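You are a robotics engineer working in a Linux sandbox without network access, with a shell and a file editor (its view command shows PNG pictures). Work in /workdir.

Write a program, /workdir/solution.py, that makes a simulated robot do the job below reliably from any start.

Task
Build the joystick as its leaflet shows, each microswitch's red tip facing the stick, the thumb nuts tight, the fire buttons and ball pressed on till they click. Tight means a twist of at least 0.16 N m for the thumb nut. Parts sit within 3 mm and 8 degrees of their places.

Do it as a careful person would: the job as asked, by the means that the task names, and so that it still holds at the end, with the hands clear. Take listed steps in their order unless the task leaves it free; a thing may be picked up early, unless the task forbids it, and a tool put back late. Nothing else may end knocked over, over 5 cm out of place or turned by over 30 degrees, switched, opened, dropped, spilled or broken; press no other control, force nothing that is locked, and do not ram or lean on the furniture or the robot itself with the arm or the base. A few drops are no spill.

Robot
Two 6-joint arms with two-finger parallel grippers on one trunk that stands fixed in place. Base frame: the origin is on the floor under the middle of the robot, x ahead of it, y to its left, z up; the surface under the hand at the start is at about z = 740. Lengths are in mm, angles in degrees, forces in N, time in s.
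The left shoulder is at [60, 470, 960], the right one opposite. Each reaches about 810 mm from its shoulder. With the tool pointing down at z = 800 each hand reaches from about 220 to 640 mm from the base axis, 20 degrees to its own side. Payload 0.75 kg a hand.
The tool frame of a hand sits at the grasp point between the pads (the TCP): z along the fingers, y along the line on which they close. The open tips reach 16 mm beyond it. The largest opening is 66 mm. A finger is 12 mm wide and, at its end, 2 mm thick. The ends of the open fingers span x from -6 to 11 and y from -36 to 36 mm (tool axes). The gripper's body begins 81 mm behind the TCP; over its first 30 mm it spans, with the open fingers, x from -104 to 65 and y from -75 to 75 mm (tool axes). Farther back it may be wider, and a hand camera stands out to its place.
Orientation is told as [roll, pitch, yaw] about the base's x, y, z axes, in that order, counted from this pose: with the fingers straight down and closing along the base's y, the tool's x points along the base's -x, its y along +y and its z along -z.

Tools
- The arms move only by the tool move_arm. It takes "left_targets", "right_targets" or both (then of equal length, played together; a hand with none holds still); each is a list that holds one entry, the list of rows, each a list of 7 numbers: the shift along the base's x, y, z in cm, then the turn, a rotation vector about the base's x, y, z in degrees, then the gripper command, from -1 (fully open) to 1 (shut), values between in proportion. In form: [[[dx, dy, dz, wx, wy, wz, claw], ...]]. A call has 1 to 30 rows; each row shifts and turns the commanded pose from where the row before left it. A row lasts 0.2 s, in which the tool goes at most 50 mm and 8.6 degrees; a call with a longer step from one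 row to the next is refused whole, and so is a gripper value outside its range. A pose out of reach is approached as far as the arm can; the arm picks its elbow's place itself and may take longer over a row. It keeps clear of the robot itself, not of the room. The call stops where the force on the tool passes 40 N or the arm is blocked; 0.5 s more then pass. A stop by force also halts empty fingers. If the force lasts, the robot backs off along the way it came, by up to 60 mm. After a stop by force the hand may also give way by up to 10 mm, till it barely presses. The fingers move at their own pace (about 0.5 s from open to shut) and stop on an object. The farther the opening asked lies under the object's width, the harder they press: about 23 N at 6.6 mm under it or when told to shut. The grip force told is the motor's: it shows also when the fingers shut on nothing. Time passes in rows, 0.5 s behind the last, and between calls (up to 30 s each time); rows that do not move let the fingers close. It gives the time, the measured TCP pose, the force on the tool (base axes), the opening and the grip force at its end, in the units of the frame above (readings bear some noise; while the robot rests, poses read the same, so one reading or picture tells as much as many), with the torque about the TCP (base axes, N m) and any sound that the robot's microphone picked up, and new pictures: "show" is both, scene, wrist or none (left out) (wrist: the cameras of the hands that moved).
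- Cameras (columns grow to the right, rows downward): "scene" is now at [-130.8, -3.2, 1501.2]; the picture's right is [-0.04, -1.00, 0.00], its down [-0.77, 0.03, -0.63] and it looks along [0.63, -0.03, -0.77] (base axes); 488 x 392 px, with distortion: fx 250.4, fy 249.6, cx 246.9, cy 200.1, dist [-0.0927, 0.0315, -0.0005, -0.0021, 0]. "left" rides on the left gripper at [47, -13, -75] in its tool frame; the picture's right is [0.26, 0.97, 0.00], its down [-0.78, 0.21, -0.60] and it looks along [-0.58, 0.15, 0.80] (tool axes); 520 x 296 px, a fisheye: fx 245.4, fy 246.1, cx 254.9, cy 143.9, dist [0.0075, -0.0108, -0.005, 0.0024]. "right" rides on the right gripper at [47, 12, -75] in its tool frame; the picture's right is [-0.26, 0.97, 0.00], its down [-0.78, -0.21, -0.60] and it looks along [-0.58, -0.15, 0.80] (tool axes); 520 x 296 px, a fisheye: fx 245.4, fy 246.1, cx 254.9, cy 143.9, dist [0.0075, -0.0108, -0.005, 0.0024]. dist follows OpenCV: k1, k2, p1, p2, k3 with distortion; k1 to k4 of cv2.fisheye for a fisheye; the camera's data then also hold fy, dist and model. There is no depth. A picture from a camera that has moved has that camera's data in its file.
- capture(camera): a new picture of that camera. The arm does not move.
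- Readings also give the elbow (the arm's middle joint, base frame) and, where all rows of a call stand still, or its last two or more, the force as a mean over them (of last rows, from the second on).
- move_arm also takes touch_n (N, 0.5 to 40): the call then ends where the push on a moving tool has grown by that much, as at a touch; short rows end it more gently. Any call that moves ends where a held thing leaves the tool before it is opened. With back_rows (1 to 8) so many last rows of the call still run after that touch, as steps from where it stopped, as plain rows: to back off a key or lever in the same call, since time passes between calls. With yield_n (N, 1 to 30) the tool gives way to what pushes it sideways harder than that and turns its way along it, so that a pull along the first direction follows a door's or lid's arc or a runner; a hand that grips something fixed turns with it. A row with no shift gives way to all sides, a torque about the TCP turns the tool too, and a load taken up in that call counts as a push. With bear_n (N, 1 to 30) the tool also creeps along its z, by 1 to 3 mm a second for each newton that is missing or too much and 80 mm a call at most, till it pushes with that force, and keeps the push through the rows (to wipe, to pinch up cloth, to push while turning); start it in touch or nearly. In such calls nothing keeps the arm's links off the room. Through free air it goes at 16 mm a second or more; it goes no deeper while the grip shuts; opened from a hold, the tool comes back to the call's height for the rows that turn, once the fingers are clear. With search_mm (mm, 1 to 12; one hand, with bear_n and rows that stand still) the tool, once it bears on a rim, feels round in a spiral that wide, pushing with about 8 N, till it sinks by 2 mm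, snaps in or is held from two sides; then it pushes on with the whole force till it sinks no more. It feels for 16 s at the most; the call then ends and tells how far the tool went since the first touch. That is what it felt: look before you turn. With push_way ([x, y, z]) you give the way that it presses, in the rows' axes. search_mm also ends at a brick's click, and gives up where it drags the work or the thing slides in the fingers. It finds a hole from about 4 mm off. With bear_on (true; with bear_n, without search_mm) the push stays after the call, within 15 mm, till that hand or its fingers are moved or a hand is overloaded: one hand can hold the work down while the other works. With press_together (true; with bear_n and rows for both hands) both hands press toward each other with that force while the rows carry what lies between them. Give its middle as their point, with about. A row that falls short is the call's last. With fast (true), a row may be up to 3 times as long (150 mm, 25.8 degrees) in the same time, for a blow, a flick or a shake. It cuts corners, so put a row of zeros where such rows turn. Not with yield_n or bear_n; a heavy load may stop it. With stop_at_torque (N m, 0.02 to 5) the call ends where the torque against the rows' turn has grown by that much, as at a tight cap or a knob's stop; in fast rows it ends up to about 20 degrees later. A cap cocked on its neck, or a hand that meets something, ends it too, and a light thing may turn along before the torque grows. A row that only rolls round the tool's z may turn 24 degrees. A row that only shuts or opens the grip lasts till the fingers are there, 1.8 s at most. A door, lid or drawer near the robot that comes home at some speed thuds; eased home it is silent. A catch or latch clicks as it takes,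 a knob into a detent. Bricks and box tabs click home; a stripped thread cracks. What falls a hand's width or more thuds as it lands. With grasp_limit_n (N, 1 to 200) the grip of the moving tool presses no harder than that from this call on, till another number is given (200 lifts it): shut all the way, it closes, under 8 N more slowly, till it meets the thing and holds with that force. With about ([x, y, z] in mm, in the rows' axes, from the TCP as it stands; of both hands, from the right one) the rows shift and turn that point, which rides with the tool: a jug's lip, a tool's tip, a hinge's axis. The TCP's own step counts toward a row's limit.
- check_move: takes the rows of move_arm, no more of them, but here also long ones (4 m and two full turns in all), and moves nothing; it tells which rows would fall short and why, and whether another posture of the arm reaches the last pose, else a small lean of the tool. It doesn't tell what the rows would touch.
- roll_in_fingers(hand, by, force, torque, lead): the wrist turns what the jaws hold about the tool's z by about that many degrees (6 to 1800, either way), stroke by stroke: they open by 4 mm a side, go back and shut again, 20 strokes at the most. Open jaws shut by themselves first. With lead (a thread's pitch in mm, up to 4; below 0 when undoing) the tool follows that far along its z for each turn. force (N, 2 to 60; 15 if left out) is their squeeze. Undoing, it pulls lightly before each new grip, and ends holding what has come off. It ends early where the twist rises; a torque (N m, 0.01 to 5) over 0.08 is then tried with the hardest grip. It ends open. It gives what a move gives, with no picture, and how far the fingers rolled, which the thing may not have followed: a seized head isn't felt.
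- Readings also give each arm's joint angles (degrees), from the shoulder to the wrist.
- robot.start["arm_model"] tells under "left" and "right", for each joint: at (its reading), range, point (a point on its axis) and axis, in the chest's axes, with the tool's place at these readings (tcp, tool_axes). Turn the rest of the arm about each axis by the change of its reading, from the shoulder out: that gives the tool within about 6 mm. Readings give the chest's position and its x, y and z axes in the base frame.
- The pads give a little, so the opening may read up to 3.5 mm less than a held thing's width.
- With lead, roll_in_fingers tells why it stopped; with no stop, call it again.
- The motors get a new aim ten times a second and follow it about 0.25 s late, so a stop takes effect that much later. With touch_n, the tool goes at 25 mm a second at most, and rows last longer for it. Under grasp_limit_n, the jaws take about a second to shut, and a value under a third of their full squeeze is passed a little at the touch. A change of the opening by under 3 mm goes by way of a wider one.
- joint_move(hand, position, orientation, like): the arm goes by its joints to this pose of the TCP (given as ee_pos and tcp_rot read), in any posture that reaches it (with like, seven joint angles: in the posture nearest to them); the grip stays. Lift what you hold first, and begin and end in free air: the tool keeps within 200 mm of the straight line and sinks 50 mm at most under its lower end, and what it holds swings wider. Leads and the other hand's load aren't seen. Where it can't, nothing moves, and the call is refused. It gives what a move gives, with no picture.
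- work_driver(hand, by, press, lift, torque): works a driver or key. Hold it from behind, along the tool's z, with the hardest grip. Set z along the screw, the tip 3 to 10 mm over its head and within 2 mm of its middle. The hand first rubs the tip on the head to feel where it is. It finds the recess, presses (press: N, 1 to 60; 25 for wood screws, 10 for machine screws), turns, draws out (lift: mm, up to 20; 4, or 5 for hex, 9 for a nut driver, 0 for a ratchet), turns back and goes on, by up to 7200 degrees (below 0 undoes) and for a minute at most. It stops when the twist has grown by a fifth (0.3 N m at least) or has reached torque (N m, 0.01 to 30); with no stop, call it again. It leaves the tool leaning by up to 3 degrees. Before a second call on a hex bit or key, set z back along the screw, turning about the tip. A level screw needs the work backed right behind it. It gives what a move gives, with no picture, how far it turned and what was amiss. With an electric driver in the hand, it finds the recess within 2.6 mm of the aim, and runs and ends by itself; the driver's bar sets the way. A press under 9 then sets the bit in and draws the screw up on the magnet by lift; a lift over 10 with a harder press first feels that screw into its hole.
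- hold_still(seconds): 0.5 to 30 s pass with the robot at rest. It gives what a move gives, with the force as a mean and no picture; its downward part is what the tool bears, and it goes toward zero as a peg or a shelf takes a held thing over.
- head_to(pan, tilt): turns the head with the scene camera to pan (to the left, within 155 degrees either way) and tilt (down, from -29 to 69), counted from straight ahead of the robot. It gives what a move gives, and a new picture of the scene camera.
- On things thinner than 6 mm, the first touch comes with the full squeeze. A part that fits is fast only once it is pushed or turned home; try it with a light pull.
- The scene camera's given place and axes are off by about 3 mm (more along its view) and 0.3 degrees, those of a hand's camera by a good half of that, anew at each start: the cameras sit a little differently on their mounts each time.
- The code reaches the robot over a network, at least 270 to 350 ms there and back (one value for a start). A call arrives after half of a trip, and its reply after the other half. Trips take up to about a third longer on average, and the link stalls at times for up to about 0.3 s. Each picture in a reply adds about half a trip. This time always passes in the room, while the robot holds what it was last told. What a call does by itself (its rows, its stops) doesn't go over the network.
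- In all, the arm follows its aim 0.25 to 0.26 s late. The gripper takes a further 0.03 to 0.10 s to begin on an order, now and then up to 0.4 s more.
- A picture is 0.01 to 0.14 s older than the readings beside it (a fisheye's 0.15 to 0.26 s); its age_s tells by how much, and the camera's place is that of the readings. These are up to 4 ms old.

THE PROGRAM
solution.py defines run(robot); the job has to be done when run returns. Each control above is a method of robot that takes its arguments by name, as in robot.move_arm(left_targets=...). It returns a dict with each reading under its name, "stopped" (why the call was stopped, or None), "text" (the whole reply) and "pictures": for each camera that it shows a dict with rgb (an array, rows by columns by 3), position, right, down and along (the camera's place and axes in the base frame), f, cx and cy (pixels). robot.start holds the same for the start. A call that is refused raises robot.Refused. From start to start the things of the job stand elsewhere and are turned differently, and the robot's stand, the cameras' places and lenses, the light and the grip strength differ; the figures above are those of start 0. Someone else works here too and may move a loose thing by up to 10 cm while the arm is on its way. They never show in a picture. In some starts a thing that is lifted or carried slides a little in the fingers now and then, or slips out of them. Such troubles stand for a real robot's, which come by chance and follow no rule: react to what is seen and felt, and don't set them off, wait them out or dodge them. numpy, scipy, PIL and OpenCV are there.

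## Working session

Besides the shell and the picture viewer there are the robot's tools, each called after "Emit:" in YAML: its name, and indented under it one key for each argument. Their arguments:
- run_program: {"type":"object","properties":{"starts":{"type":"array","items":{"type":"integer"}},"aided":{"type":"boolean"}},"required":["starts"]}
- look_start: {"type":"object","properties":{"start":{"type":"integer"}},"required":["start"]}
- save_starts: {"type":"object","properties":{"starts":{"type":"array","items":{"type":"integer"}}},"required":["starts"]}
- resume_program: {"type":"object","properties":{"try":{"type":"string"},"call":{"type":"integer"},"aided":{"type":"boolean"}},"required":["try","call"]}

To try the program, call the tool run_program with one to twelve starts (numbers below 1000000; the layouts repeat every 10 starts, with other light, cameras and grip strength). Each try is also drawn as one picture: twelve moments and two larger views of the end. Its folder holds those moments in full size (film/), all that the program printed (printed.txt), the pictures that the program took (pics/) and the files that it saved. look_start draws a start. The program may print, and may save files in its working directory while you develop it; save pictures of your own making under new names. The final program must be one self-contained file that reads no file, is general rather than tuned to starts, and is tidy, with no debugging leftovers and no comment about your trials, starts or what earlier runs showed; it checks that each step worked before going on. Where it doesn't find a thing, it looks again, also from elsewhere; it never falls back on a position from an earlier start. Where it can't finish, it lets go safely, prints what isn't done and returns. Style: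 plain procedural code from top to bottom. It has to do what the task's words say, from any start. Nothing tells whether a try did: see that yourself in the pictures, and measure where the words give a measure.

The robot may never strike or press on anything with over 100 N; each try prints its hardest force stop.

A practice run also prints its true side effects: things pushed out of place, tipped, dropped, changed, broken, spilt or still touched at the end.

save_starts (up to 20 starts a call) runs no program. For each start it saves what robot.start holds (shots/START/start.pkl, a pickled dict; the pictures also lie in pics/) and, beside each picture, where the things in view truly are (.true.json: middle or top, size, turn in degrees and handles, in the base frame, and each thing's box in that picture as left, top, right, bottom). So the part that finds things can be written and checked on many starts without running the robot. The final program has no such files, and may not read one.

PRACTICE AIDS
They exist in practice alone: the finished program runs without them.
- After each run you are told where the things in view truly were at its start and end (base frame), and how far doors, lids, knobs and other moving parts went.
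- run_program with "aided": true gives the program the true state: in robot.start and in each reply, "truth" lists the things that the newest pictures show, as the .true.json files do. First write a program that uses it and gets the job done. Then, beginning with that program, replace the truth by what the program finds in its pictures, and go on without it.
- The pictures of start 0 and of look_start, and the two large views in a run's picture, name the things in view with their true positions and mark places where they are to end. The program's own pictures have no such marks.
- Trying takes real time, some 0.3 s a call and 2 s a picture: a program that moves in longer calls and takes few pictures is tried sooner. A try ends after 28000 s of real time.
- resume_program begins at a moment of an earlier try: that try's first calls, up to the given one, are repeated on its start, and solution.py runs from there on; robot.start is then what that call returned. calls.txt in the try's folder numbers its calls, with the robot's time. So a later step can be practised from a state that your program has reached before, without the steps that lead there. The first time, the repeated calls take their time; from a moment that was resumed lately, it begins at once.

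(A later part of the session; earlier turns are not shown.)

```bash
cd /workdir && cat src/k_finish.py src/l_job.py; cat dev/x2.py dev/dbg.py
```

```text
# ------------------------------------------------------------------------- bringing a part home

TIGHT = 0.24   # the twist, in N m, that a nut is tightened to


def look_again(hand):
    """Take a picture of the part that was let go last, from where the fingers rose to."""
    goal = solve(hand, known["case"] @ now["unchecked"]["view"])
    if norm((forward(hand, goal) - tool(hand))[:3, 3]) > 12:
        travel(hand, goal, margin=4)
    elif abs(goal[5] - joints(hand)[5]) > 5:
        step_to(hand, np.r_[joints(hand)[:5], goal[5]])
    if opening(hand) < 39:
        set_fingers(hand, 60)
    return snap(hand)


def see_fitted(hand):
    """The pose, counted from its seat, of the part that was let go last; None if it is not to be seen there."""
    (kind, seat), pic = built[-1], look_again(hand)
    see_case(hand, pic, seat)
    home, others = known["case"] @ seat, [body for i, body in enumerate(bodies()) if i != len(built)]
    T, quality, _ = fit(pic, SOLIDS[kind], home, (1, 1, 2, 1, 1, 1), (6, 4, 3, 2, 2), others)
    for lift in (2, 6):
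        askew, better, _ = fit(pic, SOLIDS[kind], raised(home, lift), (4, 4, 3, 15, 15, 8), (10, 8, 6, 4, 3, 2, 2), others)
        if better > quality + 0.1:
            T, quality = askew, better - 0.1
    return inv(home) @ T if quality > 0.7 * GOOD_FIT[kind] else None


def touch_top(hand, point):
    """Set the shut fingertips on a point from above."""
    poses = np.array([flat(*point, yaw) @ FINGERS_DOWN @ frame(-np.array(TIP)) for yaw in ANY_TURN])
    cost = pose_costs(hand, raised(poses, 4), 0, 3, -2, extra=np.abs(solve(hand, poses)[:, 5] - joints(hand)[5]) / 100)
    if not np.isfinite(cost.min()):
        raise Trouble("a part in the case is out of reach")
    goal = poses[cost.argmin()]
    if built[-1][0] in ("gate", "cover", "washer"):
        glide(hand, raised(tool(hand), 30))
    glide(hand, raised(tool(hand), max(0, goal[2, 3] + 12 - tool(hand)[2, 3])))
    arms[hand]["claw"] = 1.0
    travel(hand, solve(hand, raised(goal, 7)), margin=2)
    settle(hand, raised(goal, 7))
    glide(hand, raised(goal, -2.5), pace=0.1, free=False)


def bear(hand, force):
    """Push straight down with about that force."""
    q = joints(hand)
    step_to(hand, q - 0.0573 * force * SOFTNESS * jacobian(hand, q, TIP)[2], pace=0.15, free=False)


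def tamp(hand, pose):
    """Set the fingers on the highest spot of a part that lies askew, and stir it toward the middle of its seat."""
    kind, seat = built[-1]
    points = apply(known["case"] @ seat @ pose, HULL[kind] * (0.7, 0.7, 1))
    touch_top(hand, points[points[:, 2].argmax()])
    middle, there = swung(hand, joints(hand), 2.5), -(known["case"] @ seat)[:2, :2] @ pose[:2, 3]
    spots = [there * k for k in np.linspace(0, 1, 6)] + [there + 1.6 * spin(2, angle)[:2, 0] for angle in range(0, 720, 40)] + [there]
    step_to(hand, [middle + wrist_turns(hand, middle, np.r_[spot, 0, 0], TIP) for spot in spots], free=False)
    bear(hand, 5)
    glide(hand, raised(tool(hand), 30), pace=0.3)


def press_till_click(hand):
    """Push harder and harder on what is under the fingers, till it clicks."""
    for force in (6, 11, 16, 21, 26):
        if not now["clicks"]:
            bear(hand, force)


def grip_nut(hand, seat, height, offset):
    """Look at the nut on its stud, take the case to lie under it, and grip it at an offset from the wrist's axis."""
    home, pic = known["case"] @ seat, look_again(hand)
    T, quality, _ = locate(pic, SOLIDS["nut"], [raised(home, height)], 14, (4, 4, 1.5, 0.5, 0.5, 1), bodies()[:len(built)])
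    if quality < 0.7 * GOOD_FIT["nut"]:
        if see_fitted(hand) is None:
            built.pop()
            now["unchecked"] = None
        raise Trouble("the nut is not where it was")
    known["case"] = flat(*(T - home)[:2, 3]) @ known["case"]
    turned, quality, _ = fit(pic, assembly(), known["case"], (0.3, 0.3, 0.1, 0.1, 0.1, 3), pivot=seat[:3, 3])
    known["case"] = turned if quality > 0.35 else known["case"]
    goal = flat(*T[:2, 3], T[2, 3] + 23.5, yaw_of(tool(hand) @ FINGERS_DOWN)) @ FINGERS_DOWN @ flat(-offset, 0)
    glide(hand, raised(goal, 0.5), pace=0.2)
    settle(hand, goal, 0.6, (0, 0, 12), 2)
    set_fingers(hand, 0)
    step_to(hand, swung(hand, joints(hand), 1.0), free=False)
    return T[2, 3] - home[2, 3]


def roll(hand, angle, rest, **options):
    """Turn the wrist and rest for some rows. Gives the twist that the wrist then reads, or None if it was stopped."""
    turned = drive(hand, [arms[hand]["command"] + np.eye(6)[5] * angle] * rest, **options)
    return now["reply"][hand + "_wrist_torque"][2] if turned else None


def screw_down(hand, seat):
    """Turn the nut down in long strokes, and then in short ones till the wrist reads a twist of TIGHT beyond its friction."""
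    state, idle = now["unchecked"], [0.07] * 3
    for _ in range(25):
        if any(sum(twist >= least for twist in state["twists"]) >= count for least, count in ((TIGHT, 1), (0.2, 2), (0.17, 5))):
            return
        state["height"] = grip_nut(hand, seat, state["height"], TIP[0] if state["seated"] else 0.8)
        twist = 0.0
        if state["seated"]:
            for _ in range(7):
                twist = max(twist, (roll(hand, 6, 7) or 0) - np.median(idle))
                if twist >= TIGHT:
                    break
            state["seated"] = twist > 0.1
        else:
            reading = roll(hand, min(STROKE, 165 - joints(hand)[5]), 3, stop_at_torque=0.1)
            state["seated"] = reading is None or reading > 0.19
            idle += [] if state["seated"] else [reading]
        step_to(hand, joints(hand), free=False)
        let_go(hand, 42, 18)
        state["twists"].append(twist)
    raise Trouble("the nut does not get tight")


def take_back(hand, pose):
    """Grip the part that was let go last as it was held, and lift it off its seat."""
    (kind, seat), held = built[-1], now["unchecked"]["held"]
    goal = known["case"] @ seat @ flat(*pose[:3, 3], 0 if kind in ROUND else yaw_of(pose)) @ inv(held["pose"])
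    set_fingers(hand, held["way"]["width"] + STEPS[kind]["gap"] / 2 + 3)
    glide(hand, raised(goal, 14))
    settle(hand, raised(goal, 14))
    glide(hand, goal, pace=0.1, free=False)
    built.pop()
    now["unchecked"] = None
    grip(hand, kind, held["way"], held["pose"], 15)


def bring_home(hand):
    """Check the part that was let go last, and screw, press or tamp it till it sits as it should."""
    kind, seat = built[-1]
    if kind == "nut":
        screw_down(hand, seat)
    for tries in range(5):
        pose = see_fitted(hand)
        if pose is None:
            if now["unchecked"].setdefault("missed", tries) < tries:
                built.pop()
                now["unchecked"] = None
                raise Trouble(f"the {kind} is not on its seat")
            now["unchecked"]["view"] = now["unchecked"]["view"] @ frame((-12, 0, -8))
        elif kind in ("button", "ball") and not now["clicks"]:
            touch_top(hand, apply(known["case"] @ seat @ pose, (0, 0, HULL[kind][:, 2].max())))
            press_till_click(hand)
            glide(hand, raised(tool(hand), 25), pace=0.3)
        elif kind in ("shaft", "nut", "button", "ball") or (norm(pose[:2, 3]) < 2.5 and pose[2, 3] < 2.5 and tilt_of(pose) < 7):
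            now["unchecked"] = None
            return
        elif tries < 3:
            tamp(hand, pose)
        else:
            take_back(hand, pose)
            break
    raise Trouble(f"the {kind} does not sit as it should")


# ------------------------------------------------------------------------------------- the whole job

PATIENCE = 7   # how many mishaps a step may have


def holder():
    return next((hand for hand in HANDS if arms[hand]["held"]), None)


def fetch(kind):
    """Take a part in a grip that fits it into the case. If it lies where no such grip is to be had, it is laid elsewhere first."""
    seats, near = free_seats(kind), (300, 0)
    for tries in range(3):
        if tries or is_built("cover"):
            get_bearings()
        T = known["rest"] @ SHAFT_ON_REST if kind == "shaft" else find(kind, near)
        plan = plan_direct(kind, T, seats)
        if plan["cost"] < (np.inf if kind == "shaft" else 7):
            break
        if kind == "shaft":
            raise Trouble("the shaft is out of reach")
        near = shift(kind, T, *free_places(kind, seats))[:2, 3]
    else:
        raise Trouble(f"there is no way to fit the {kind}")
    if kind == "cover":   # it will hide the case, which is therefore looked at now, from the same posture
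        park(OTHER[plan["hand"]])
        travel(plan["hand"], solve(plan["hand"], raised(known["case"] @ seats[0], 18) @ plan["grip"]))
        see_case(plan["hand"], snap(plan["hand"]), seats[0])
    take(plan)


def put_in(hand):
    """Carry the held part over its seat, feel it in and let it go."""
    held = arms[hand]["held"]
    kind = held["kind"]
    turned, costs = seat_costs(hand, kind, free_seats(kind), inv(held["pose"])[None])
    if not np.isfinite(costs.min()):
        raise Trouble(f"the {kind} cannot be fitted as it is held")
    seat = turned[costs.argmin()]
    park(OTHER[hand])
    travel(hand, solve(hand, over(hand, seat, STEPS[kind]["clear"])))
    look_down(hand, seat)
    now["clicks"] = 0
    if kind == "nut":
        feel_floor(hand, seat)
    enter(hand, seat)
    if kind in ("button", "ball"):
        press_till_click(hand)
    rise = 40 if kind == "shaft" else 20 if kind == "nut" else 30
    view, height = raised(inv(known["case"]) @ over(hand, seat, STEPS[kind]["release"]), rise), height_of(hand, seat)
    built.append((kind, seat))
    now["unchecked"] = dict(hand=hand, held=held, view=view, height=height, seated=False, twists=[])
    let_go(hand, opening(hand) + STEPS[kind]["gap"], rise)


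def build_in(kind):
    """Build in the next part of a kind, going on from where the last try ended. Tells whether all of that kind are in."""
    if not now["unchecked"]:
        if not holder():
            if not is_built("cover") and not bring_case():
                return False
            fetch(kind)
        put_in(holder())
    bring_home(now["unchecked"]["hand"])
    return not len(free_seats(kind))


def put_away(hand):
    """Lay the held thing on a free place; the shaft goes back on its rest."""
    held = arms[hand]["held"]
    kind = held["kind"]
    if kind == "shaft" and "rest" in known:
        places, costs = known["rest"] @ SHAFT_ON_REST @ TURNS[kind], 0.0
    else:
        places, costs = free_places(kind)
    if not len(places):
        raise Trouble(f"there is no room to lay the {kind} down")
    lay_down(hand, places[pose_costs(hand, places @ inv(held["pose"]), held["way"]["opening"], 10, -20, kind, costs).argmin()])
    now[kind + " taken"] = kind != "shaft"


def recover(trouble):
    """After a mishap, look over the table again. Unless only the case was lost, a held part is laid down to be taken anew."""
    print(f"Trying again, as {trouble}.")
    if holder() and arms[holder()]["held"]["kind"] == "case":
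        put_away(holder())
    case_lost = "case" not in known
    get_bearings()
    hand = holder()
    if hand:
        check_grip(hand)
        if arms[hand]["held"]["kind"] != "shaft" and (not case_lost or arms[hand]["held"]["kind"] == "cover"):
            put_away(hand)


def persist(action, *arguments):
    """Repeat an action till it tells that it is done, and put up with some mishaps."""
    trouble, mishaps = None, 0
    for _ in range(30):
        try:
            if trouble:
                recover(trouble)
            trouble = None
            if action(*arguments):
                return
        except Trouble as mishap:
            trouble, mishaps = mishap, mishaps + 1
            if mishaps > PATIENCE:
                break
    raise trouble or Trouble("a step does not come to an end")


def stand_clear():
    """Lay down what is held and take both hands away."""
    for hand in HANDS:
        try:
            if arms[hand]["held"]:
                put_away(hand)
            park(hand)
        except Trouble as trouble:
            print(f"The {hand} hand is not clear: {trouble}.")


def run(robot):
    try:
        wake_up(robot)
        persist(get_ready)
        for kind in STEPS:
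            persist(build_in, kind)
        print("The joystick is built.")
    except Trouble as trouble:
        left = [kind for kind in STEPS if len(free_seats(kind)) or (now["unchecked"] and built[-1][0] == kind)]
        print(f"Stopped, as {trouble}. Not done: {', '.join(left)}.")
    stand_clear()
PATIENCE = 4
def _tool_axes(hand, e): return (inv(tool(hand))[:3, :3] @ known['case'][:3, :3] @ (e*(1, 1, 0)))[:2]
def _cp(prefix): checkpoint('%s_%d' % (prefix, D['n']))
def _tr(kind, seat): 
    c = true_of('case'); t = true_of(kind, (known['case'] @ seat)[:3, 3]) if 'case' in known else []
    if not (c and t): return t, c
    return 'true', (inv(flat(*c[0][0][:2], 740, c[0][1]) @ seat) @ np.r_[t[0][0], 1])[:3], 'yaw %.0f' % wrap(t[0][1] - c[0][1] - yaw_of(seat)), 'tilt', t[0][2], 'case', c[0][0][:2], c[0][1]
_wrap('enter', lambda h, s: (D.update(seat=s), log('ENTER', arms[h]['held']['kind'], h, pose6(s), 'err', part_error(h, s), 'in hand', arms[h]['held']['pose'][:3, 3], 'q', joints(h).round())), lambda r, h, s: (D.pop('seat'), log('IN', part_error(h, s))))
_wrap('put_in', lambda h: _cp('put_' + arms[h]['held']['kind']))
_wrap('bring_home', lambda h: _cp('home_' + built[-1][0]), lambda r, h: (log('DONE', built[-1][0]), _cp('done_' + built[-1][0])))
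_wrap('get_ready', None, lambda r: (log('CASE', r, pose6(known['case']) if 'case' in known else None, true_of('case')), _cp('ready' if r else 'case')))
_wrap('lose_thing', lambda h: (log('LOST', arms[h]['held']['kind'], 'at', (tool(h) @ arms[h]['held']['pose'])[:3, 3]), D.update(lost=arms[h]['held']['kind'])))
_wrap('read_table', None, lambda r: 'lost' in D and log('LANDED', true_of(D.pop('lost'))))
_wrap('let_go', lambda h, *a: D.update(n0=D['n']), lambda r, h, *a: D['n'] - D['n0'] > 4 and log('WEDGED', D['n'] - D['n0']))
_wrap('line_up', lambda h, g: D.update(n0=D['n']), lambda r, h, g: log('  lined', part_error(h, D['seat']), D['n']-D['n0']))
_wrap('see_fitted', None, lambda r, h: log('FITTED', built[-1][0], None if r is None else six(r), *_tr(*built[-1])))
_wrap('bear', None, lambda r, h, f: log('BEAR', f, force(h), apply(inv(known['case']) @ tool(h), TIP), 'clicks', now['clicks']))
_wrap('feel_floor', lambda h, s: D.update(z0=known['case'][2, 3]), lambda r, h, s: log('  floor shift', known['case'][2, 3] - D['z0']))
_wrap('tamp', lambda h, p: log('TAMP'))
_wrap('take_back', lambda h, p: log('TAKE BACK'))
_wrap('rub', lambda h, s, r, p: log('  rub', r))
_wrap('drag_case', lambda h, g: log('DRAG', h, pose6(known['case']), pose6(g)), lambda r, h, g: log(' dragged'))
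_wrap('grip_nut', None, lambda r, h, s, *a: log('NUT', r, opening(h), *_tr('nut', s)))
_wrap('roll', None, lambda r, h, a, *x, **k: log(' roll', a, r))
_wrap('recover', lambda t: (D.pop('seat', 0), log('TROUBLE', t, '@', ' < '.join(f.name for f in traceback.extract_tb(t.__traceback__)[::-1] if f.name != 'g'))))
_wrap('examine', None, lambda r, h, k, g, *a, **x: log(' examine', h, k, pose6(g), None if r is None else pose6(r), true_of(k, g[:3, 3])))
_step_to = step_to
def step_to(hand, path, free=True, **k):
    r = _step_to(hand, path, free, **k)
    if not free and 'seat' in D and arms[hand]['held'] and 'case' in known: log('   at', part_error(hand, D['seat']), 'F', force(hand).round())
    return r
_run = run
def run(robot):
    try: _run(robot)
    except Exception: log(traceback.format_exc())
    log('END', [k for k, _ in built])


# ---- development wrapper
import pickle, time, os, traceback
np.set_printoptions(suppress=True, linewidth=200, precision=1)
D = dict(n=0, pics=0, f=open('log.txt', 'w') if os.path.basename(os.getcwd())[:1].isdigit() or True else None)
def log(*a):
    print('[%d %.0f]' % (D['n'], now.get('reply', {}).get('time_s', 0)), *[('%.2f' % x if isinstance(x, (float, np.floating)) else x) for x in a], file=D['f'], flush=True)
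def pose6(T): return np.r_[T[:3, 3], tilt_of(T), yaw_of(T)]
_call = call
def call(name, **a):
    r = _call(name, **a); D['n'] += 1
    if r.get('stopped') or name not in ('move_arm', 'capture') or 'out of reach' in r['text'] or 'heard' in r['text'] or 'click' in r['text'] or name == 'x':
        log('  CALL', name, {k: v for k, v in a.items() if 'targets' not in k}, (r.get('stopped') or '')[:90], '|', 'REACH' * ('out of reach' in r['text']), [l for l in r['text'].split('\n') if l.startswith('heard')] or '')
    return r
_develop = develop
def develop(camera):
    p = _develop(camera); D['pics'] += 1; p['id'] = D['pics']; os.makedirs('dbg', exist_ok=True)
    pickle.dump(dict({k: v for k, v in p.items() if k not in ('smooth',)}, camera=camera, truth=now['reply'].get('truth'), n=D['n'], bodies=bodies(),
                     mount=arms[camera]['mount'] if camera in HANDS else None, held=arms[camera]['held'] if camera in HANDS else None), open('dbg/p%03d.pkl' % p['id'], 'wb'))
    return p
_fit = fit
def fit(pic, solids, guess, doubt, *a, **k):
    t = time.process_time(); out = _fit(pic, solids, guess, doubt, *a, **k); kind = next((n for n, s in SOLIDS.items() if s is solids), 'several')
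    log('  fit p%d' % pic['id'], kind, 'q', out[1], pose6(out[0]), 'moved', six(inv(guess) @ out[0]))
    pickle.dump(dict(id=pic['id'], kind=kind, solids=solids, guess=guess, T=out[0], q=out[1], doubt=doubt, a=a, k=k), open('dbg/fits.pkl', 'ab'))
    return out
def checkpoint(name):
    pickle.dump(dict(arms=arms, now={k: v for k, v in now.items() if k != 'robot'}, known=known, built=built, sightings=sightings, n=D['n']), open('cp_%s.pkl' % name, 'wb'))
    log('CHECKPOINT', name)
def restore(robot, path):
    s = pickle.load(open(path, 'rb')); arms.update(s['arms']); now.update(s['now'], robot=robot, reply=robot.start); known.update(s['known']); built[:] = s['built']; sightings[:] = s['sightings']; D['n'] = s['n']
    now['scene']['id'] = 0; now.setdefault('clicks', 0)
def true_of(name, near=None):
    ts = [t for t in now['reply'].get('truth') or [] if name in t['name']]
    if near is not None: ts = sorted(ts, key=lambda t: norm(np.array(t['centre'][:2]) - near[:2]))[:1]
    return [(t['centre'], t['yaw'], t['tilt']) for t in ts]
def _wrap(name, before=None, after=None):
    f = globals()[name]
    def g(*a, **k):
        if before: before(*a, **k)
        r = f(*a, **k)
        if after: after(r, *a, **k)
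        return r
    globals()[name] = g
def _plan(p): return 'none' if 'hand' not in p else '%s %s cost %.1f tilt %.0f at %s q %s' % (p['hand'], p['kind'], p['cost'], 180-tilt_of(p['grip']), pose6(p['at']), solve(p['hand'], p['at'] @ p['grip']).round()) + (' to %s' % pose6(p['to']) if 'to' in p else '')
_wrap("take", lambda p, **k: log("TAKE", _plan(p)), lambda r, p, **k: log(' taken, width', opening(p['hand']), 'force', now['reply'][p['hand']+'_contact_force']))
_wrap('add_sighting', None, lambda r, h, *a, **k: log(' offset', h, arms[h]['offset'], pose6(r)))
_wrap('lay_down', lambda h, p: log('LAY', pose6(p)))
_wrap('settle', lambda h, g, *a, **k: D.update(e0=apply(tool(h), TIP)-apply(g, TIP), n0=D['n']), lambda r, h, g, *a, **k: log('  settle', D['e0'], '->', apply(tool(h), TIP)-apply(g, TIP), D['n']-D['n0']))
_wrap('survey', lambda: log('SURVEY'))
_drive = drive
def drive(hand, commands, *a, **k):
    c0, q0, t0 = arms[hand]['command'].copy(), read_joints(hand), now['reply']['time_s']; ok = _drive(hand, commands, *a, **k)
    pickle.dump(dict(h=hand, c0=c0, q0=q0, cs=np.array(commands), c1=arms[hand]['command'].copy(), q=read_joints(hand), ok=ok, n=D['n'], t0=t0, t=now['reply']['time_s'], k=k,
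                     f=now['reply'][hand+'_contact_force'], held=(arms[hand]['held'] or {}).get('kind')), open('moves.pkl', 'ab'))
    return ok
def force(h): return np.array(now['reply'][h+'_contact_force'])
```

```bash
cd /workdir && cat dev/plan.py dev/offl.py dev/show.py dev/lg.sh dev/sum.sh dev/sub.py dev/r9.py dev/lib.py; ls runs | tail -30; ls runs/038_start11 | head -50
```

```text
"""plan.py RUN call kind x y yaw : why no plan"""
from show import *
import lib
def state(run,n):
    d=rundir(run); f=max([f for f in glob.glob(d+'/cp_*') if int(f.split('_')[-1][:-4])<=n],key=lambda f:int(f.split('_')[-1][:-4]))
    s=pickle.load(open(f,'rb')); arms.update(s['arms']); now.clear(); now.update(s['now']); known.clear(); known.update(s['known']); built[:]=s['built']
    for h in HANDS: arms[h]['held']=None
    ps=[]
    for g in sorted(glob.glob(d+'/dbg/p*.pkl')):
        p=pickle.load(open(g,'rb'))
        if p['n']>n: break
        if p['camera']=='scene': ps.append(p)
    p=load_pic(d,ps[-1]['id']); lib.develop=lambda c:p; read_table(); return p
def mapim(marks=()):
    v=now['view']; X,Y=np.indices(v['seen'].shape)*2.+v['corner'][:,None,None]
    im=sample(now['scene']['rgb'],project(now['scene'],np.stack([X,Y,0*X+746],-1)))[...,::-1].copy(); im=cv2.resize(im,None,fx=2,fy=2)
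    cv2.drawContours(im,cv2.findContours(cv2.resize(now['clutter'].astype(np.uint8),None,fx=2,fy=2,interpolation=0),cv2.RETR_LIST,1)[0],-1,(0,255,0),1)
    for m in marks: cv2.circle(im,(int(m[1]-v['corner'][1]),int(m[0]-v['corner'][0])),3,(255,0,255),-1)
    return im[::-1,::-1][:,200:1000].copy()
if __name__=='__main__':
    ims=[]
    for a in sys.argv[1:]:
        r,n,kind,x,y,yaw=a.split(','); state(r,int(n)); T=flat(float(x),float(y),TABLE,float(yaw)); explain(apply(T,HULL[kind])); ims.append(mapim([T[:2,3]]))
        for hand in HANDS:
            for way in HOLDS[kind]:
                g,t,c,l=pick_options(hand,kind,T,way); poses=(T@TURNS[kind])[:,None]@g; pc=posture_cost(hand,solve(hand,poses)); ok=np.isfinite(pc)
                b,k=(spread(poses[ok],pts) for pts in hand_points(way['opening'])); room=room_at(b,kind).min(-1,initial=99); br=np.minimum(room_at(k,kind),k[...,2]-TABLE).min(-1,initial=99)
                print(r,hand,'reach %.0f'%reach_to(hand,T),'cost %.1f'%c.min(),'postures',ok.sum(),'blade ok',(room>1).sum(),'bulk ok',(br>3).sum(),'both',((room>1)&(br>3)).sum(),'leans',sorted(set(np.broadcast_to(l,ok.shape)[ok].tolist())), 'best bulk %.1f'%br.max(initial=-99))
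    sheet(ims,2)
"""offl.py : replay bring_case decisions from saved checkpoints"""
import lib; from lib import *
import time
for d in sorted(glob.glob('/workdir/runs/037_start[1479]')):
  for f in sorted(glob.glob(d+'/cp_case_*'),key=lambda f:int(f.split('_')[-1][:-4])):
    s=pickle.load(open(f,'rb')); arms.update(s['arms']); now.clear(); now.update(s['now']); known.clear(); known.update(s['known']); now['lifting range']=LIFTING_RANGE
    if 'case' not in known: continue
    lib.get_bearings=lambda:None
    lib.clear_away=lambda c,r:print('   clear',c.mean(0),len(r)); lib.drag_case=lambda h,g:print('   drag',h,g[:2,3]); lib.take=lambda p:print('   lift',p['hand'],solve(p['hand'],p['at']@p['grip'])); lib.lay_down=lambda h,p:None
    t=time.time(); print(f[14:],known['case'][:2,3]); bring_case(); print('   %.1fs'%(time.time()-t))
"""show.py RUN ids... : pictures with the last fit of each kind overlaid"""
from lib import *
import argparse,os
def load_pic(d,i):
    p=pickle.load(open(f'{d}/dbg/p{i:03d}.pkl','rb')); p['smooth']=cv2.GaussianBlur(p['rgb'].astype(np.float32),(0,0),.6); return p
def load_fits(d):
    out=[]
    if not os.path.exists(f'{d}/dbg/fits.pkl'): return out
    f=open(f'{d}/dbg/fits.pkl','rb')
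    while True:
        try: out.append(pickle.load(f))
        except EOFError: return out
def rundir(a): return sorted(glob.glob(f'/workdir/runs/{a}*'))[0]
if __name__=='__main__':
    a=argparse.ArgumentParser(); a.add_argument('d'); a.add_argument('n',nargs='+',type=int); a.add_argument('-s',type=float,default=1.3); a.add_argument('-c',type=int,default=3); a.add_argument('-r',default=None); a.add_argument('-raw',action='store_true'); a.add_argument('-both',action='store_true')
    a=a.parse_args(); d=rundir(a.d); F=load_fits(d); ims=[]
    for i in a.n:
        p=load_pic(d,i); best={}
        for f in F:
            if f['id']==i and (f['kind'] not in best or f['q']>best[f['kind']]['q']): best[f['kind']]=f
        for raw in ([True,False] if a.both else [a.raw]):
            im=overlay(p,[] if raw else [(f['solids'],f['T']) for f in best.values()],a.s,mask=False)
            if a.r: x0,y0,x1,y1=[int(int(v)*a.s) for v in a.r.split(',')]; im=im[y0:y1,x0:x1]
            if p['camera']!='scene': im=im[::-1,::-1].copy()
            cv2.putText(im,f"p{i} "+' '.join('%s %.2f'%(k,f['q']) for k,f in best.items()),(3,14),0,.5,(0,255,255),1); ims.append(im)
    sheet(ims,min(a.c,len(ims)))
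#!/bin/bash
# lg.sh RUNPREFIX [from-call] [to-call]: log with only the best fit of each picture and kind
python3 - "$@" <<'P'
import sys,glob,re
d=sorted(glob.glob('/workdir/runs/'+sys.argv[1]+'*'))[0]; a=int(sys.argv[2]) if len(sys.argv)>2 else 0; b=int(sys.argv[3]) if len(sys.argv)>3 else 1e9
out=[]; n=0
for l in open(d+'/log.txt'):
    m=re.match(r'\[(\d+) ',l)
    if m: n=int(m.group(1))
    if not a<=n<=b: continue
    l=re.sub(r' +',' ',l.rstrip()).replace('[ ','[').replace(' ]',']').replace('-0. ','0 ').replace('. ',' ').replace('.]',']'); f=re.search(r'fit (p\d+ \w+) q ([\d.]+)',l)
    if f and out and f.group(1)+' ' in out[-1]:
        if float(f.group(2))>float(re.search(r' q ([\d.]+)',out[-1]).group(1)): out[-1]=l
    else: out.append(l)
print('\n'.join(x[:230] for x in out))
P
#!/bin/bash
# sum.sh RUN : one line per start
cd /workdir; for d in runs/$1_*; do echo "$(basename $d): $(grep -E 'DONE|CASE True' $d/log.txt | sed -E 's/.*DONE //;s/.*CASE True.*/case/' | cut -c1-3 | tr '\n' ' ') | $(tail -1 $d/log.txt | cut -d' ' -f1,2) $(tail -1 $d/printed.txt | cut -c1-100)"; grep -E "TROUBLE|LANDED|WEDGED|TAKE BACK|Error|heard: [^s]" $d/log.txt | sed 's/ < build_in < persist//' | cut -c1-150 | sed 's/^/     /' | head -${2:-6}; done
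def sub(f,a,b,n=1):
    f='/workdir/'+f; s=open(f).read(); assert a in s,(f,a); open(f,'w').write(s.replace(a,b) if n==0 else s.replace(a,b,n))
def between(f,a,b,new):
    f='/workdir/'+f; s=open(f).read(); i=s.index(a); j=s.index(b,i) if b else len(s); open(f,'w').write(s[:i]+new+s[j:])
def run(robot):
    try:
        restore(robot, '/workdir/runs/034_start8/cp_near.pkl'); hand = now['hand']; now.update(shunned=[], unchecked=None)
        f = open('/workdir/runs/035_start8/moves.pkl', 'rb')
        try:
            while True: m = pickle.load(f)
        except EOFError: pass
        arms[hand]['command'] = m['c1']; D['n'] = 733; let_go(hand, 40, 40); built.append(('nut', STEPS['nut']['seats'][now['i']])); del known['case']
        for kind in ('nut', 'button', 'washer', 'ball'): persist(build_in, kind)
        stand_clear()
    except Exception as e: log(traceback.format_exc())
import glob,pickle,json,sys
for f in sorted(glob.glob('/workdir/src/[a-z]_*.py')): exec(compile(open(f).read(),f,'exec'))
np.set_printoptions(suppress=True,linewidth=220,precision=2)
class Fake: pass
def load_start(s):
    Fake.start=pickle.load(open(f'/workdir/shots/{s}/start.pkl','rb')); now.update(robot=Fake,reply=Fake.start)
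    for h in HANDS: set_up_arm(h)
def truth(s): return json.load(open(f'/workdir/shots/{s}/pics/000_scene.true.json'))['things']
def overlay(p,items,s=2,g=.7,mask=True):
    im=(255*(p['rgb'][:,:,::-1]/255.)**g).astype(np.uint8); im=cv2.resize(im,None,fx=s,fy=s,interpolation=cv2.INTER_CUBIC)
    if mask: cv2.drawContours(im,cv2.findContours(cv2.resize(p['free'],None,fx=s,fy=s,interpolation=cv2.INTER_NEAREST),cv2.RETR_LIST,cv2.CHAIN_APPROX_NONE)[0],-1,(255,0,0),1)
    for k,(solids,T) in enumerate(items):
        e=visible_edges(p,solids,T,[it for j,it in enumerate(items) if j!=k],1.5)
        if e is None: continue
        for u in project(p,apply(T,e[0])): cv2.circle(im,tuple((((u+.5)*s-.5)*16).round().astype(int)),14,[(0,255,0),(255,0,255),(0,255,255),(255,255,0)][k%4],-1,cv2.LINE_AA,4)
    return im
def sheet(ims,c,path='/workdir/tmp/a.png'):
    h=max(i.shape[0] for i in ims); w=max(i.shape[1] for i in ims); ims=[cv2.copyMakeBorder(i,0,h-i.shape[0],0,w-i.shape[1],0) for i in ims]
    while len(ims)%c: ims.append(ims[0]*0)
    cv2.imwrite(path,np.vstack([np.hstack(ims[i:i+c]) for i in range(0,len(ims),c)]))
029_start8
030_start8
031_start8
032_start8
033_start8
034_start8
035_start8
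036_start8
037_start0
037_start1
037_start2
037_start3
037_start4
037_start5
037_start6
037_start7
037_start8
037_start9
038_start10
038_start11
038_start12
038_start13
038_start14
038_start15
038_start16
038_start17
038_start18
038_start19
038_start24
038_start27
calls.txt
cp_case_112.pkl
cp_case_47.pkl
cp_case_62.pkl
cp_case_80.pkl
cp_case_93.pkl
cp_done_bush_178.pkl
cp_done_switch_206.pkl
cp_done_switch_235.pkl
cp_done_switch_268.pkl
cp_done_switch_295.pkl
cp_home_bush_176.pkl
cp_home_switch_204.pkl
cp_home_switch_233.pkl
cp_home_switch_266.pkl
cp_home_switch_293.pkl
cp_put_bush_162.pkl
cp_put_shaft_305.pkl
cp_put_shaft_311.pkl
cp_put_shaft_317.pkl
cp_put_shaft_323.pkl
cp_put_shaft_329.pkl
cp_put_switch_190.pkl
cp_put_switch_219.pkl
cp_put_switch_248.pkl
cp_put_switch_280.pkl
cp_ready_131.pkl
dbg
film
film.png
log.txt
moves.pkl
pics
printed.txt
solution.py
```

```bash
cd /workdir && grep -n "shaft" runs/038_start11/log.txt | head -40 | cut -c1-260; echo; dev/lg.sh 038_start11 295 330 | cut -c1-240 | head -60
```

```text
319:[297 726] TAKE left shaft cost 2.5 tilt 32 at [687.6 214.5 747.8   0.1 178.4] q [-26. -21.  38.  18.  45. 146.]
320:[300 737]   fit p75 shaft q 0.73 [686.3 213.1 747.8   0.6 178.4] moved [-0.4  0.1 -0.   0.2  0.6 -0. ]
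324:[305 746] CHECKPOINT put_shaft_305
325:[308 756]   fit p76 shaft q 0.00 [280.6 -12.8 779.6   0.2  16.3] moved [0. 0. 0. 0. 0. 0.]
326:[308 756]   fit p76 shaft q 0.00 [280.6 -12.8 779.6   0.2  16.3] moved [0. 0. 0. 0. 0. 0.]
327:[308 756] TROUBLE the shaft has slid in the fingers @ see_held < look_down < put_in < build_in < persist
329:[311 764] CHECKPOINT put_shaft_311
330:[314 774]   fit p78 shaft q 0.00 [276.7 -10.8 777.7   0.3  16.6] moved [0. 0. 0. 0. 0. 0.]
331:[314 774]   fit p78 shaft q 0.00 [276.7 -10.8 777.7   0.3  16.6] moved [0. 0. 0. 0. 0. 0.]
332:[314 774] TROUBLE the shaft has slid in the fingers @ see_held < look_down < put_in < build_in < persist
334:[317 782] CHECKPOINT put_shaft_317
335:[320 792]   fit p80 shaft q 0.00 [273.6 -14.  775.9   0.2  16.3] moved [0. 0. 0. 0. 0. 0.]
336:[320 792]   fit p80 shaft q 0.00 [273.6 -14.  775.9   0.2  16.3] moved [0. 0. 0. 0. 0. 0.]
337:[320 792] TROUBLE the shaft has slid in the fingers @ see_held < look_down < put_in < build_in < persist
339:[323 800] CHECKPOINT put_shaft_323
340:[326 810]   fit p82 shaft q 0.00 [279.6  -9.9 775.5   0.3  16.5] moved [0. 0. 0. 0. 0. 0.]
341:[326 810]   fit p82 shaft q 0.00 [279.6  -9.9 775.5   0.3  16.5] moved [0. 0. 0. 0. 0. 0.]
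342:[326 810] TROUBLE the shaft has slid in the fingers @ see_held < look_down < put_in < build_in < persist
344:[329 819] CHECKPOINT put_shaft_329
345:[332 828]   fit p84 shaft q 0.00 [278.9 -12.4 778.6   0.5  16.6] moved [0. 0. 0. 0. 0. 0.]
346:[332 828]   fit p84 shaft q 0.00 [278.9 -12.4 778.6   0.5  16.6] moved [0. 0. 0. 0. 0. 0.]

[295 720] fit p73 several q 0.77 [279.8 -31 740.5 0.3 -88.4] moved [-0.2 1.6 0.5 0 -0.3 0.3]
[295 720] fit p73 switch q 0.90 [258.8 -19.2 760.7 1.6 -178.7] moved [0.1 -0.3 -5.8 -0.2 1.6 -0.3]
[295 720] FITTED switch [0.3 -0.1 -0.3 0.1 0.1 -0.4] true [-0.9 4 4.9] yaw -1 tilt 0 case [280.0, -30.0] -87.00
[295 720] DONE switch
[295 720] CHECKPOINT done_switch_295
[295 720] SURVEY
[297 726] TAKE left shaft cost 2.5 tilt 32 at [687.6 214.5 747.8 0.1 178.4] q [-26 -21 38 18 45 146]
[300 737] fit p75 shaft q 0.73 [686.3 213.1 747.8 0.6 178.4] moved [-0.4 0.1 0 0.2 0.6 -0]
[301 739] settle [-0.6 1.4 -0.2] -> [-0.6 1.4 -0.2] 0
[303 742] settle [1.4 -0.7 3.4] -> [0.3 -0.2 0.3] 1
[305 746] taken, width 7.30 force [8.0, -4.2, -7.2]
[305 746] CHECKPOINT put_shaft_305
[308 756] fit p76 shaft q 0.00 [280.6 -12.8 779.6 0.2 16.3] moved [0 0 0 0 0 0]
[308 756] TROUBLE the shaft has slid in the fingers @ see_held < look_down < put_in < build_in < persist
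[308 756] SURVEY
[311 764] CHECKPOINT put_shaft_311
[314 774] fit p78 shaft q 0.00 [276.7 -10.8 777.7 0.3 16.6] moved [0 0 0 0 0 0]
[314 774] TROUBLE the shaft has slid in the fingers @ see_held < look_down < put_in < build_in < persist
[314 774] SURVEY
[317 782] CHECKPOINT put_shaft_317
[320 792] fit p80 shaft q 0.00 [273.6 -14 775.9 0.2 16.3] moved [0 0 0 0 0 0]
[320 792] TROUBLE the shaft has slid in the fingers @ see_held < look_down < put_in < build_in < persist
[320 792] SURVEY
[323 800] CHECKPOINT put_shaft_323
[326 810] fit p82 shaft q 0.00 [279.6 -9.9 775.5 0.3 16.5] moved [0 0 0 0 0 0]
[326 810] TROUBLE the shaft has slid in the fingers @ see_held < look_down < put_in < build_in < persist
[326 810] SURVEY
[329 819] CHECKPOINT put_shaft_329
```

```bash
cd /workdir/dev && python3 show.py 038_start11 75 76 -s 1.6 -c 2 -raw
```

```text
(no output)
```

View /workdir/tmp/a.png

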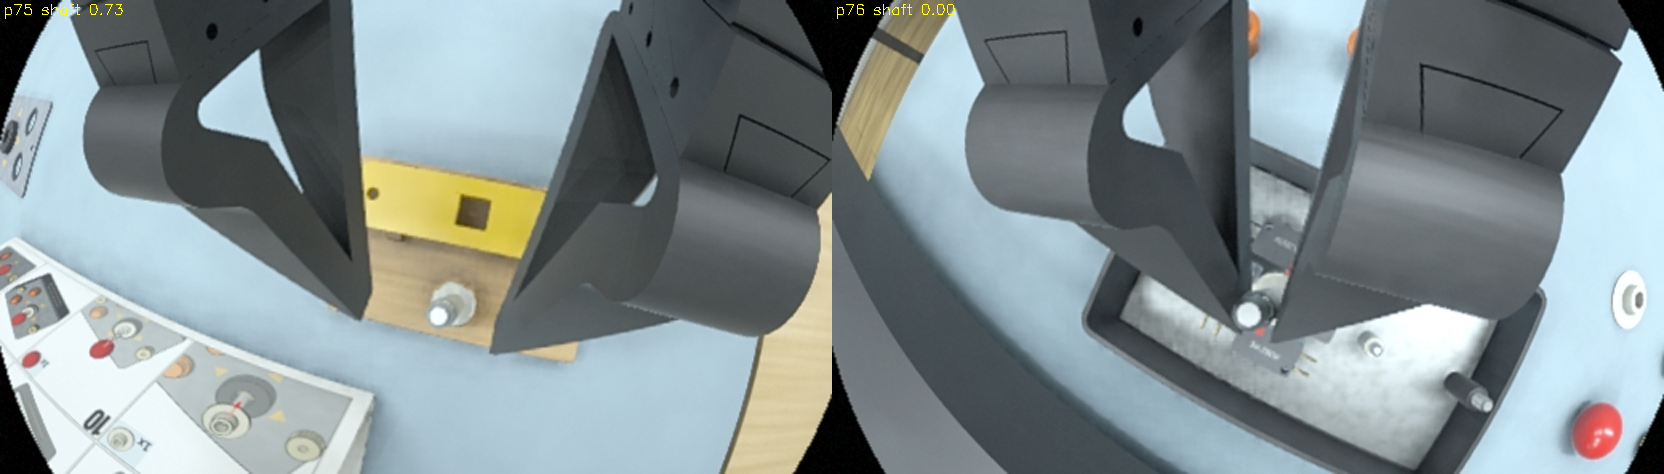

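```bash
cd /workdir && grep -nE "ENTER|IN |TROUBLE|DONE|TAKE|FITTED" runs/038_start16/log.txt | sed -n '18,60p' | cut -c1-230; 
```

```text
215:[191 510] IN [-0.8 -0.6 -0.1]
221:[196 517] FITTED switch [ 0.4 -0.  -0.3 -0.2  0.2 -0.1] true [-1.3  3.2  4.9] yaw 0 tilt 0 case [260.0, -30.0] -101.00
222:[196 517] DONE switch
229:[200 530] TAKE left switch cost 1.9 tilt 24 at [561.3 101.8 740.    0.  -72. ] q [-43. -16.  36.  24.  60. 108.] to [515. 150. 740.   0. 160.]
240:[219 581] TAKE left switch cost 0.0 tilt 0 at [514.2 147.3 740.    0.  162.6] q [-36. -22.  45.   0.  67.  71.]
249:[231 610] ENTER switch left [-38.5  -6.   20.1   0.  180. ] err [ 0.4 -1.9 22.6] in hand [ 7.2  0.4 18.1] q [-67. -39.  69.   0.  59. 123.]
258:[238 627] IN [ 0.3 -0.3 -1.2]
264:[243 634] FITTED switch [ 0.2  0.4 -0.1  0.1  0.4 -0. ] true [-0.8  4.4  4.9] yaw 0 tilt 0 case [260.0, -31.0] -101.00
265:[243 634] DONE switch
272:[247 647] TAKE left switch cost 1.0 tilt 0 at [427.6 270.  740.    0.  -75.4] q [-29. -46.  93.   0.  43. 137.]
281:[257 674] ENTER switch left [-12.  -20.5  20.1   0.  -90. ] err [ 2.6 -1.1 22.3] in hand [ 2.3  0.9 18.5] q [ -69.  -34.   61.    1.   64. -149.]
301:[273 718] IN [-0.3 -0.2  2.8]
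307:[278 725] FITTED switch [ 0.  -0.  -0.1 -0.1  0.5  0.1] true [-0.9  4.3  4.9] yaw 0 tilt 0 case [260.0, -30.0] -100.00
308:[278 725] DONE switch
311:[280 732] TAKE left shaft cost 3.5 tilt 40 at [672.6 130.1 747.7   0.2 -32. ] q [-28. -21.  40.  -5.  31.   7.]
320:[289 757] ENTER shaft left [-18.   0.   9.   0. -60.] err [ 3.8  0.9 30.5] in hand [41.5  2.5 53.3] q [-53. -29.  51. -38.  84. 117.]
379:[338 902] IN [0.7 1.  5.8]
385:[343 910] FITTED shaft [ -3.9  -0.8  16.9   0.3 -10.6  -0. ] true [-10.4   0.3  51. ] yaw -63 tilt 0 case [260.0, -30.0] -100.00
386:[343 910] DONE shaft
395:[347 925] TAKE left gate cost 5.5 tilt 41 at [629.3 129.1 758.    0.   87.7] q [-20. -13.  34. -44.  54. -89.] to [ 545.  210.  740.    0. -160.]
406:[363 968] TAKE left gate cost 0.0 tilt 0 at [544.3 209.9 740.    0.   24.5] q [-28. -24.  49.  -0.  65. -52.]
415:[374 992] ENTER gate left [-18.   0.  31.   0.   0.] err [-1.1 -0.4 68.3] in hand [ 4.8  0.3 17.9] q [-67. -38.  56.   0.  71.  33.]
483:[431 1161] TROUBLE the gate does not go in @ enter < put_in < build_in < persist
491:[443 1197] TAKE left gate cost 0.0 tilt 0 at [260.3 179.5 740.    0.  179.9] q [-56. -53. 109.   0.  34. 124.]
500:[453 1219] ENTER gate left [-18.   0.  31.   0.   0.] err [ 0.1  2.4 68.4] in hand [ 3.8  0.3 16.7] q [-67. -38.  56.   1.  72.  33.]
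507:[459 1231] IN [0.5 0.2 0.1]
513:[464 1238] FITTED gate [ 0.2  0.1 -0.1  0.1 -0.   0.1] true [0.5 0.7 3. ] yaw 0 tilt 0 case [259.0, -27.0] -101.00
514:[464 1238] DONE gate
522:[471 1268] TAKE right cover cost 0.5 tilt 16 at [ 631.7 -373.2  740.     0.   106.7] q [  9. -29.  60.   3.  44. -10.]
530:[483 1298] ENTER cover right [-18.   0.  40.   0.   0.] err [-0.3  0.6 57.5] in hand [10.  -0.4 24.5] q [  61.  -40.   59.   15.   76. -113.]
547:[498 1332] IN [-0.9 -1.1  4.6]
550:[502 1338] TROUBLE the case is not where it was @ lose_case < see_case < see_fitted < bring_home < build_in < persist
562:[510 1369] TROUBLE the case is not where it was @ lose_case < see_case < see_fitted < bring_home < build_in < persist
574:[518 1400] TROUBLE the case is not where it was @ lose_case < see_case < see_fitted < bring_home < build_in < persist
586:[526 1431] TROUBLE the case is not where it was @ lose_case < see_case < see_fitted < bring_home < build_in < persist
```

```bash
cd /workdir && dev/lg.sh 038_start16 280 345 | cut -c1-170 | head -80
```

```text
[280 732] TAKE left shaft cost 3.5 tilt 40 at [672.6 130.1 747.7 0.2 -32] q [-28 -21 40 -5 31 7]
[282 738] fit p70 shaft q 0.45 [676.3 123.1 748 0.4 -32] moved [1.2 -0.4 0.3 -0.1 -0.1 -0]
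[284 742] settle [-1 2.2 -0.3] -> [-0.1 0.5 -0.3] 1
[285 744] settle [-0.9 -0.4 -1] -> [-0.9 -0.4 -1] 0
[287 749] taken, width 6.00 force [1.8, -0.6, -7.7]
[287 749] CHECKPOINT put_shaft_287
[289 757] fit p71 shaft q 0.46 [267 -14.9 779.7 1.2 -160.5] moved [0.4 2.5 0.2 0.5 -0.2 -0.2]
[289 757] fit p71 several q 0.57 [263.8 -28.4 740.1 0.5 -99.7] moved [0.4 -0.3 0.1 0 0.5 -0.2]
[289 757] ENTER shaft left [-18 0 9 0 -60] err [3.8 0.9 30.5] in hand [41.5 2.5 53.3] q [-53 -29 51 -38 84 117]
[291 760] fit p72 shaft q 0.49 [273.3 -8.4 769.6 11.1 -160] moved [-7.2 -2.5 2.3 -3.7 10.3 -0.1]
[291 760] fit p72 several q 0.60 [263.8 -28.5 740.4 0.6 -99.7] moved [0.1 0 0.4 0.2 0.6 0]
[294 764] lined [1.1 2.3 18.8] 3
[295 767] at [-1.8 -0.8 9.4] F [-9 12 3]
[296 768] at [0.7 0.5 7.7] F [-10 15 4]
[297 770] at [3.6 1 7.4] F [5 -7 11]
[298 772] at [3.8 0.1 7.5] F [0 -1 6]
[298 772] rub 1.20
[299 778] at [2.2 -0.9 7.3] F [-5 6 6]
[300 780] at [1 0.7 7.3] F [8 -10 -3]
[301 782] at [1.7 0.9 7.2] F [4 -3 9]
[301 782] rub 1.20
[302 789] at [1.8 -0.3 7.3] F [-2 1 5]
[303 791] at [1 -0.1 7.1] F [4 -6 -2]
[304 793] at [1.3 -0.1 7] F [0 3 8]
[304 793] rub 1.20
[305 800] at [1.4 -0.6 7.1] F [-7 9 6]
[307 803] fit p73 shaft q 0.40 [269.2 -9.8 766.9 1 -159.6] moved [-1.3 0 0 -0.3 0.2 -0]
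[307 803] fit p73 several q 0.60 [263.9 -28.7 740.5 0.6 -99.7] moved [0.2 0.1 0.5 0.1 0.6 -0]
[310 807] lined [1.5 2.4 18.9] 3
[311 810] at [1.7 0.4 16.1] F [-10 14 9]
[311 810] rub 1.60
[312 816] at [0.7 -0.5 11.2] F [-1 1 2]
[312 816] rub 1.60
[313 823] at [0.7 -0.6 7.1] F [-3 4 4]
[314 825] at [1 -0.3 6.8] F [10 -14 -2]
[315 827] at [1.3 0.2 6.8] F [2 -1 10]
[315 827] rub 1.60
[316 833] at [3.2 0 6.6] F [0 0 6]
[317 836] at [3.3 -0.2 6.6] F [11 -15 -3]
[318 838] at [3 0 6.5] F [-8 10 9]
[318 838] rub 1.60
[319 844] at [3.1 -0.2 6.4] F [-2 1 5]
[320 846] at [2.7 -0.4 6.4] F [10 -15 -3]
[321 848] at [2.5 0 6.5] F [4 -8 -3]
[321 848] rub 1.60
[322 854] at [3.1 -0.1 6.4] F [-8 8 5]
[324 858] fit p74 shaft q 0.40 [267.3 -14.6 765.9 0.4 -159.9] moved [-0.8 -0.5 0 -0.8 0 -0]
[324 858] fit p74 several q 0.62 [263.8 -28.7 740.3 0.6 -99.8] moved [0 -0.1 0.3 0.1 0.6 -0]
[327 862] lined [1.6 1.8 18.8] 3
[328 865] at [0.9 1.9 16.3] F [-10 14 8]
[328 865] rub 2.20
[329 871] at [-2.6 -0.3 11.1] F [-6 7 2]
[329 871] rub 2.20
[330 878] at [-0.8 0.3 6.5] F [0 0 2]
[331 880] at [-0.3 0.5 6.3] F [11 -13 -4]
[332 882] at [-0.2 0.7 6.2] F [-10 13 7]
[332 882] rub 2.20
[333 888] at [1 0.2 6.1] F [-6 6 4]
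[334 890] at [0.9 0.4 5.8] F [0 3 11]
[335 892] at [1.2 0.4 5.9] F [-6 10 10]
[335 892] rub 2.20
[336 898] at [1.7 0.6 6.1] F [2 -4 7]
[337 900] at [1.2 0.9 5.9] F [11 -15 -4]
[338 902] at [0.7 1 5.8] F [-10 13 6]
[338 902] IN [0.7 1 5.8]
[341 907] CHECKPOINT home_shaft_341
[343 910] fit p75 several q 0.56 [263.6 -28.4 740.1 0.3 -99.6] moved [-0.3 -0.2 0.1 0 0.3 0.2]
[343 910] fit p75 shaft q 0.45 [270 -8.6 766 10.5 -159.6] moved [-3.9 -0.8 10.9 0.3 -10.6 -0]
[343 910] FITTED shaft [-3.9 -0.8 16.9 0.3 -10.6 -0] true [-10.4 0.3 51] yaw -63 tilt 0 case [260.0, -30.0] -100.00
[343 910] DONE shaft
[343 910] CHECKPOINT done_shaft_343
[343 910] SURVEY
```

```bash
cd /workdir/dev && python3 show.py 038_start16 70 71 72 73 74 75 -s 2.2 -c 3 -r 130,60,400,296
```

```text
(no output)
```

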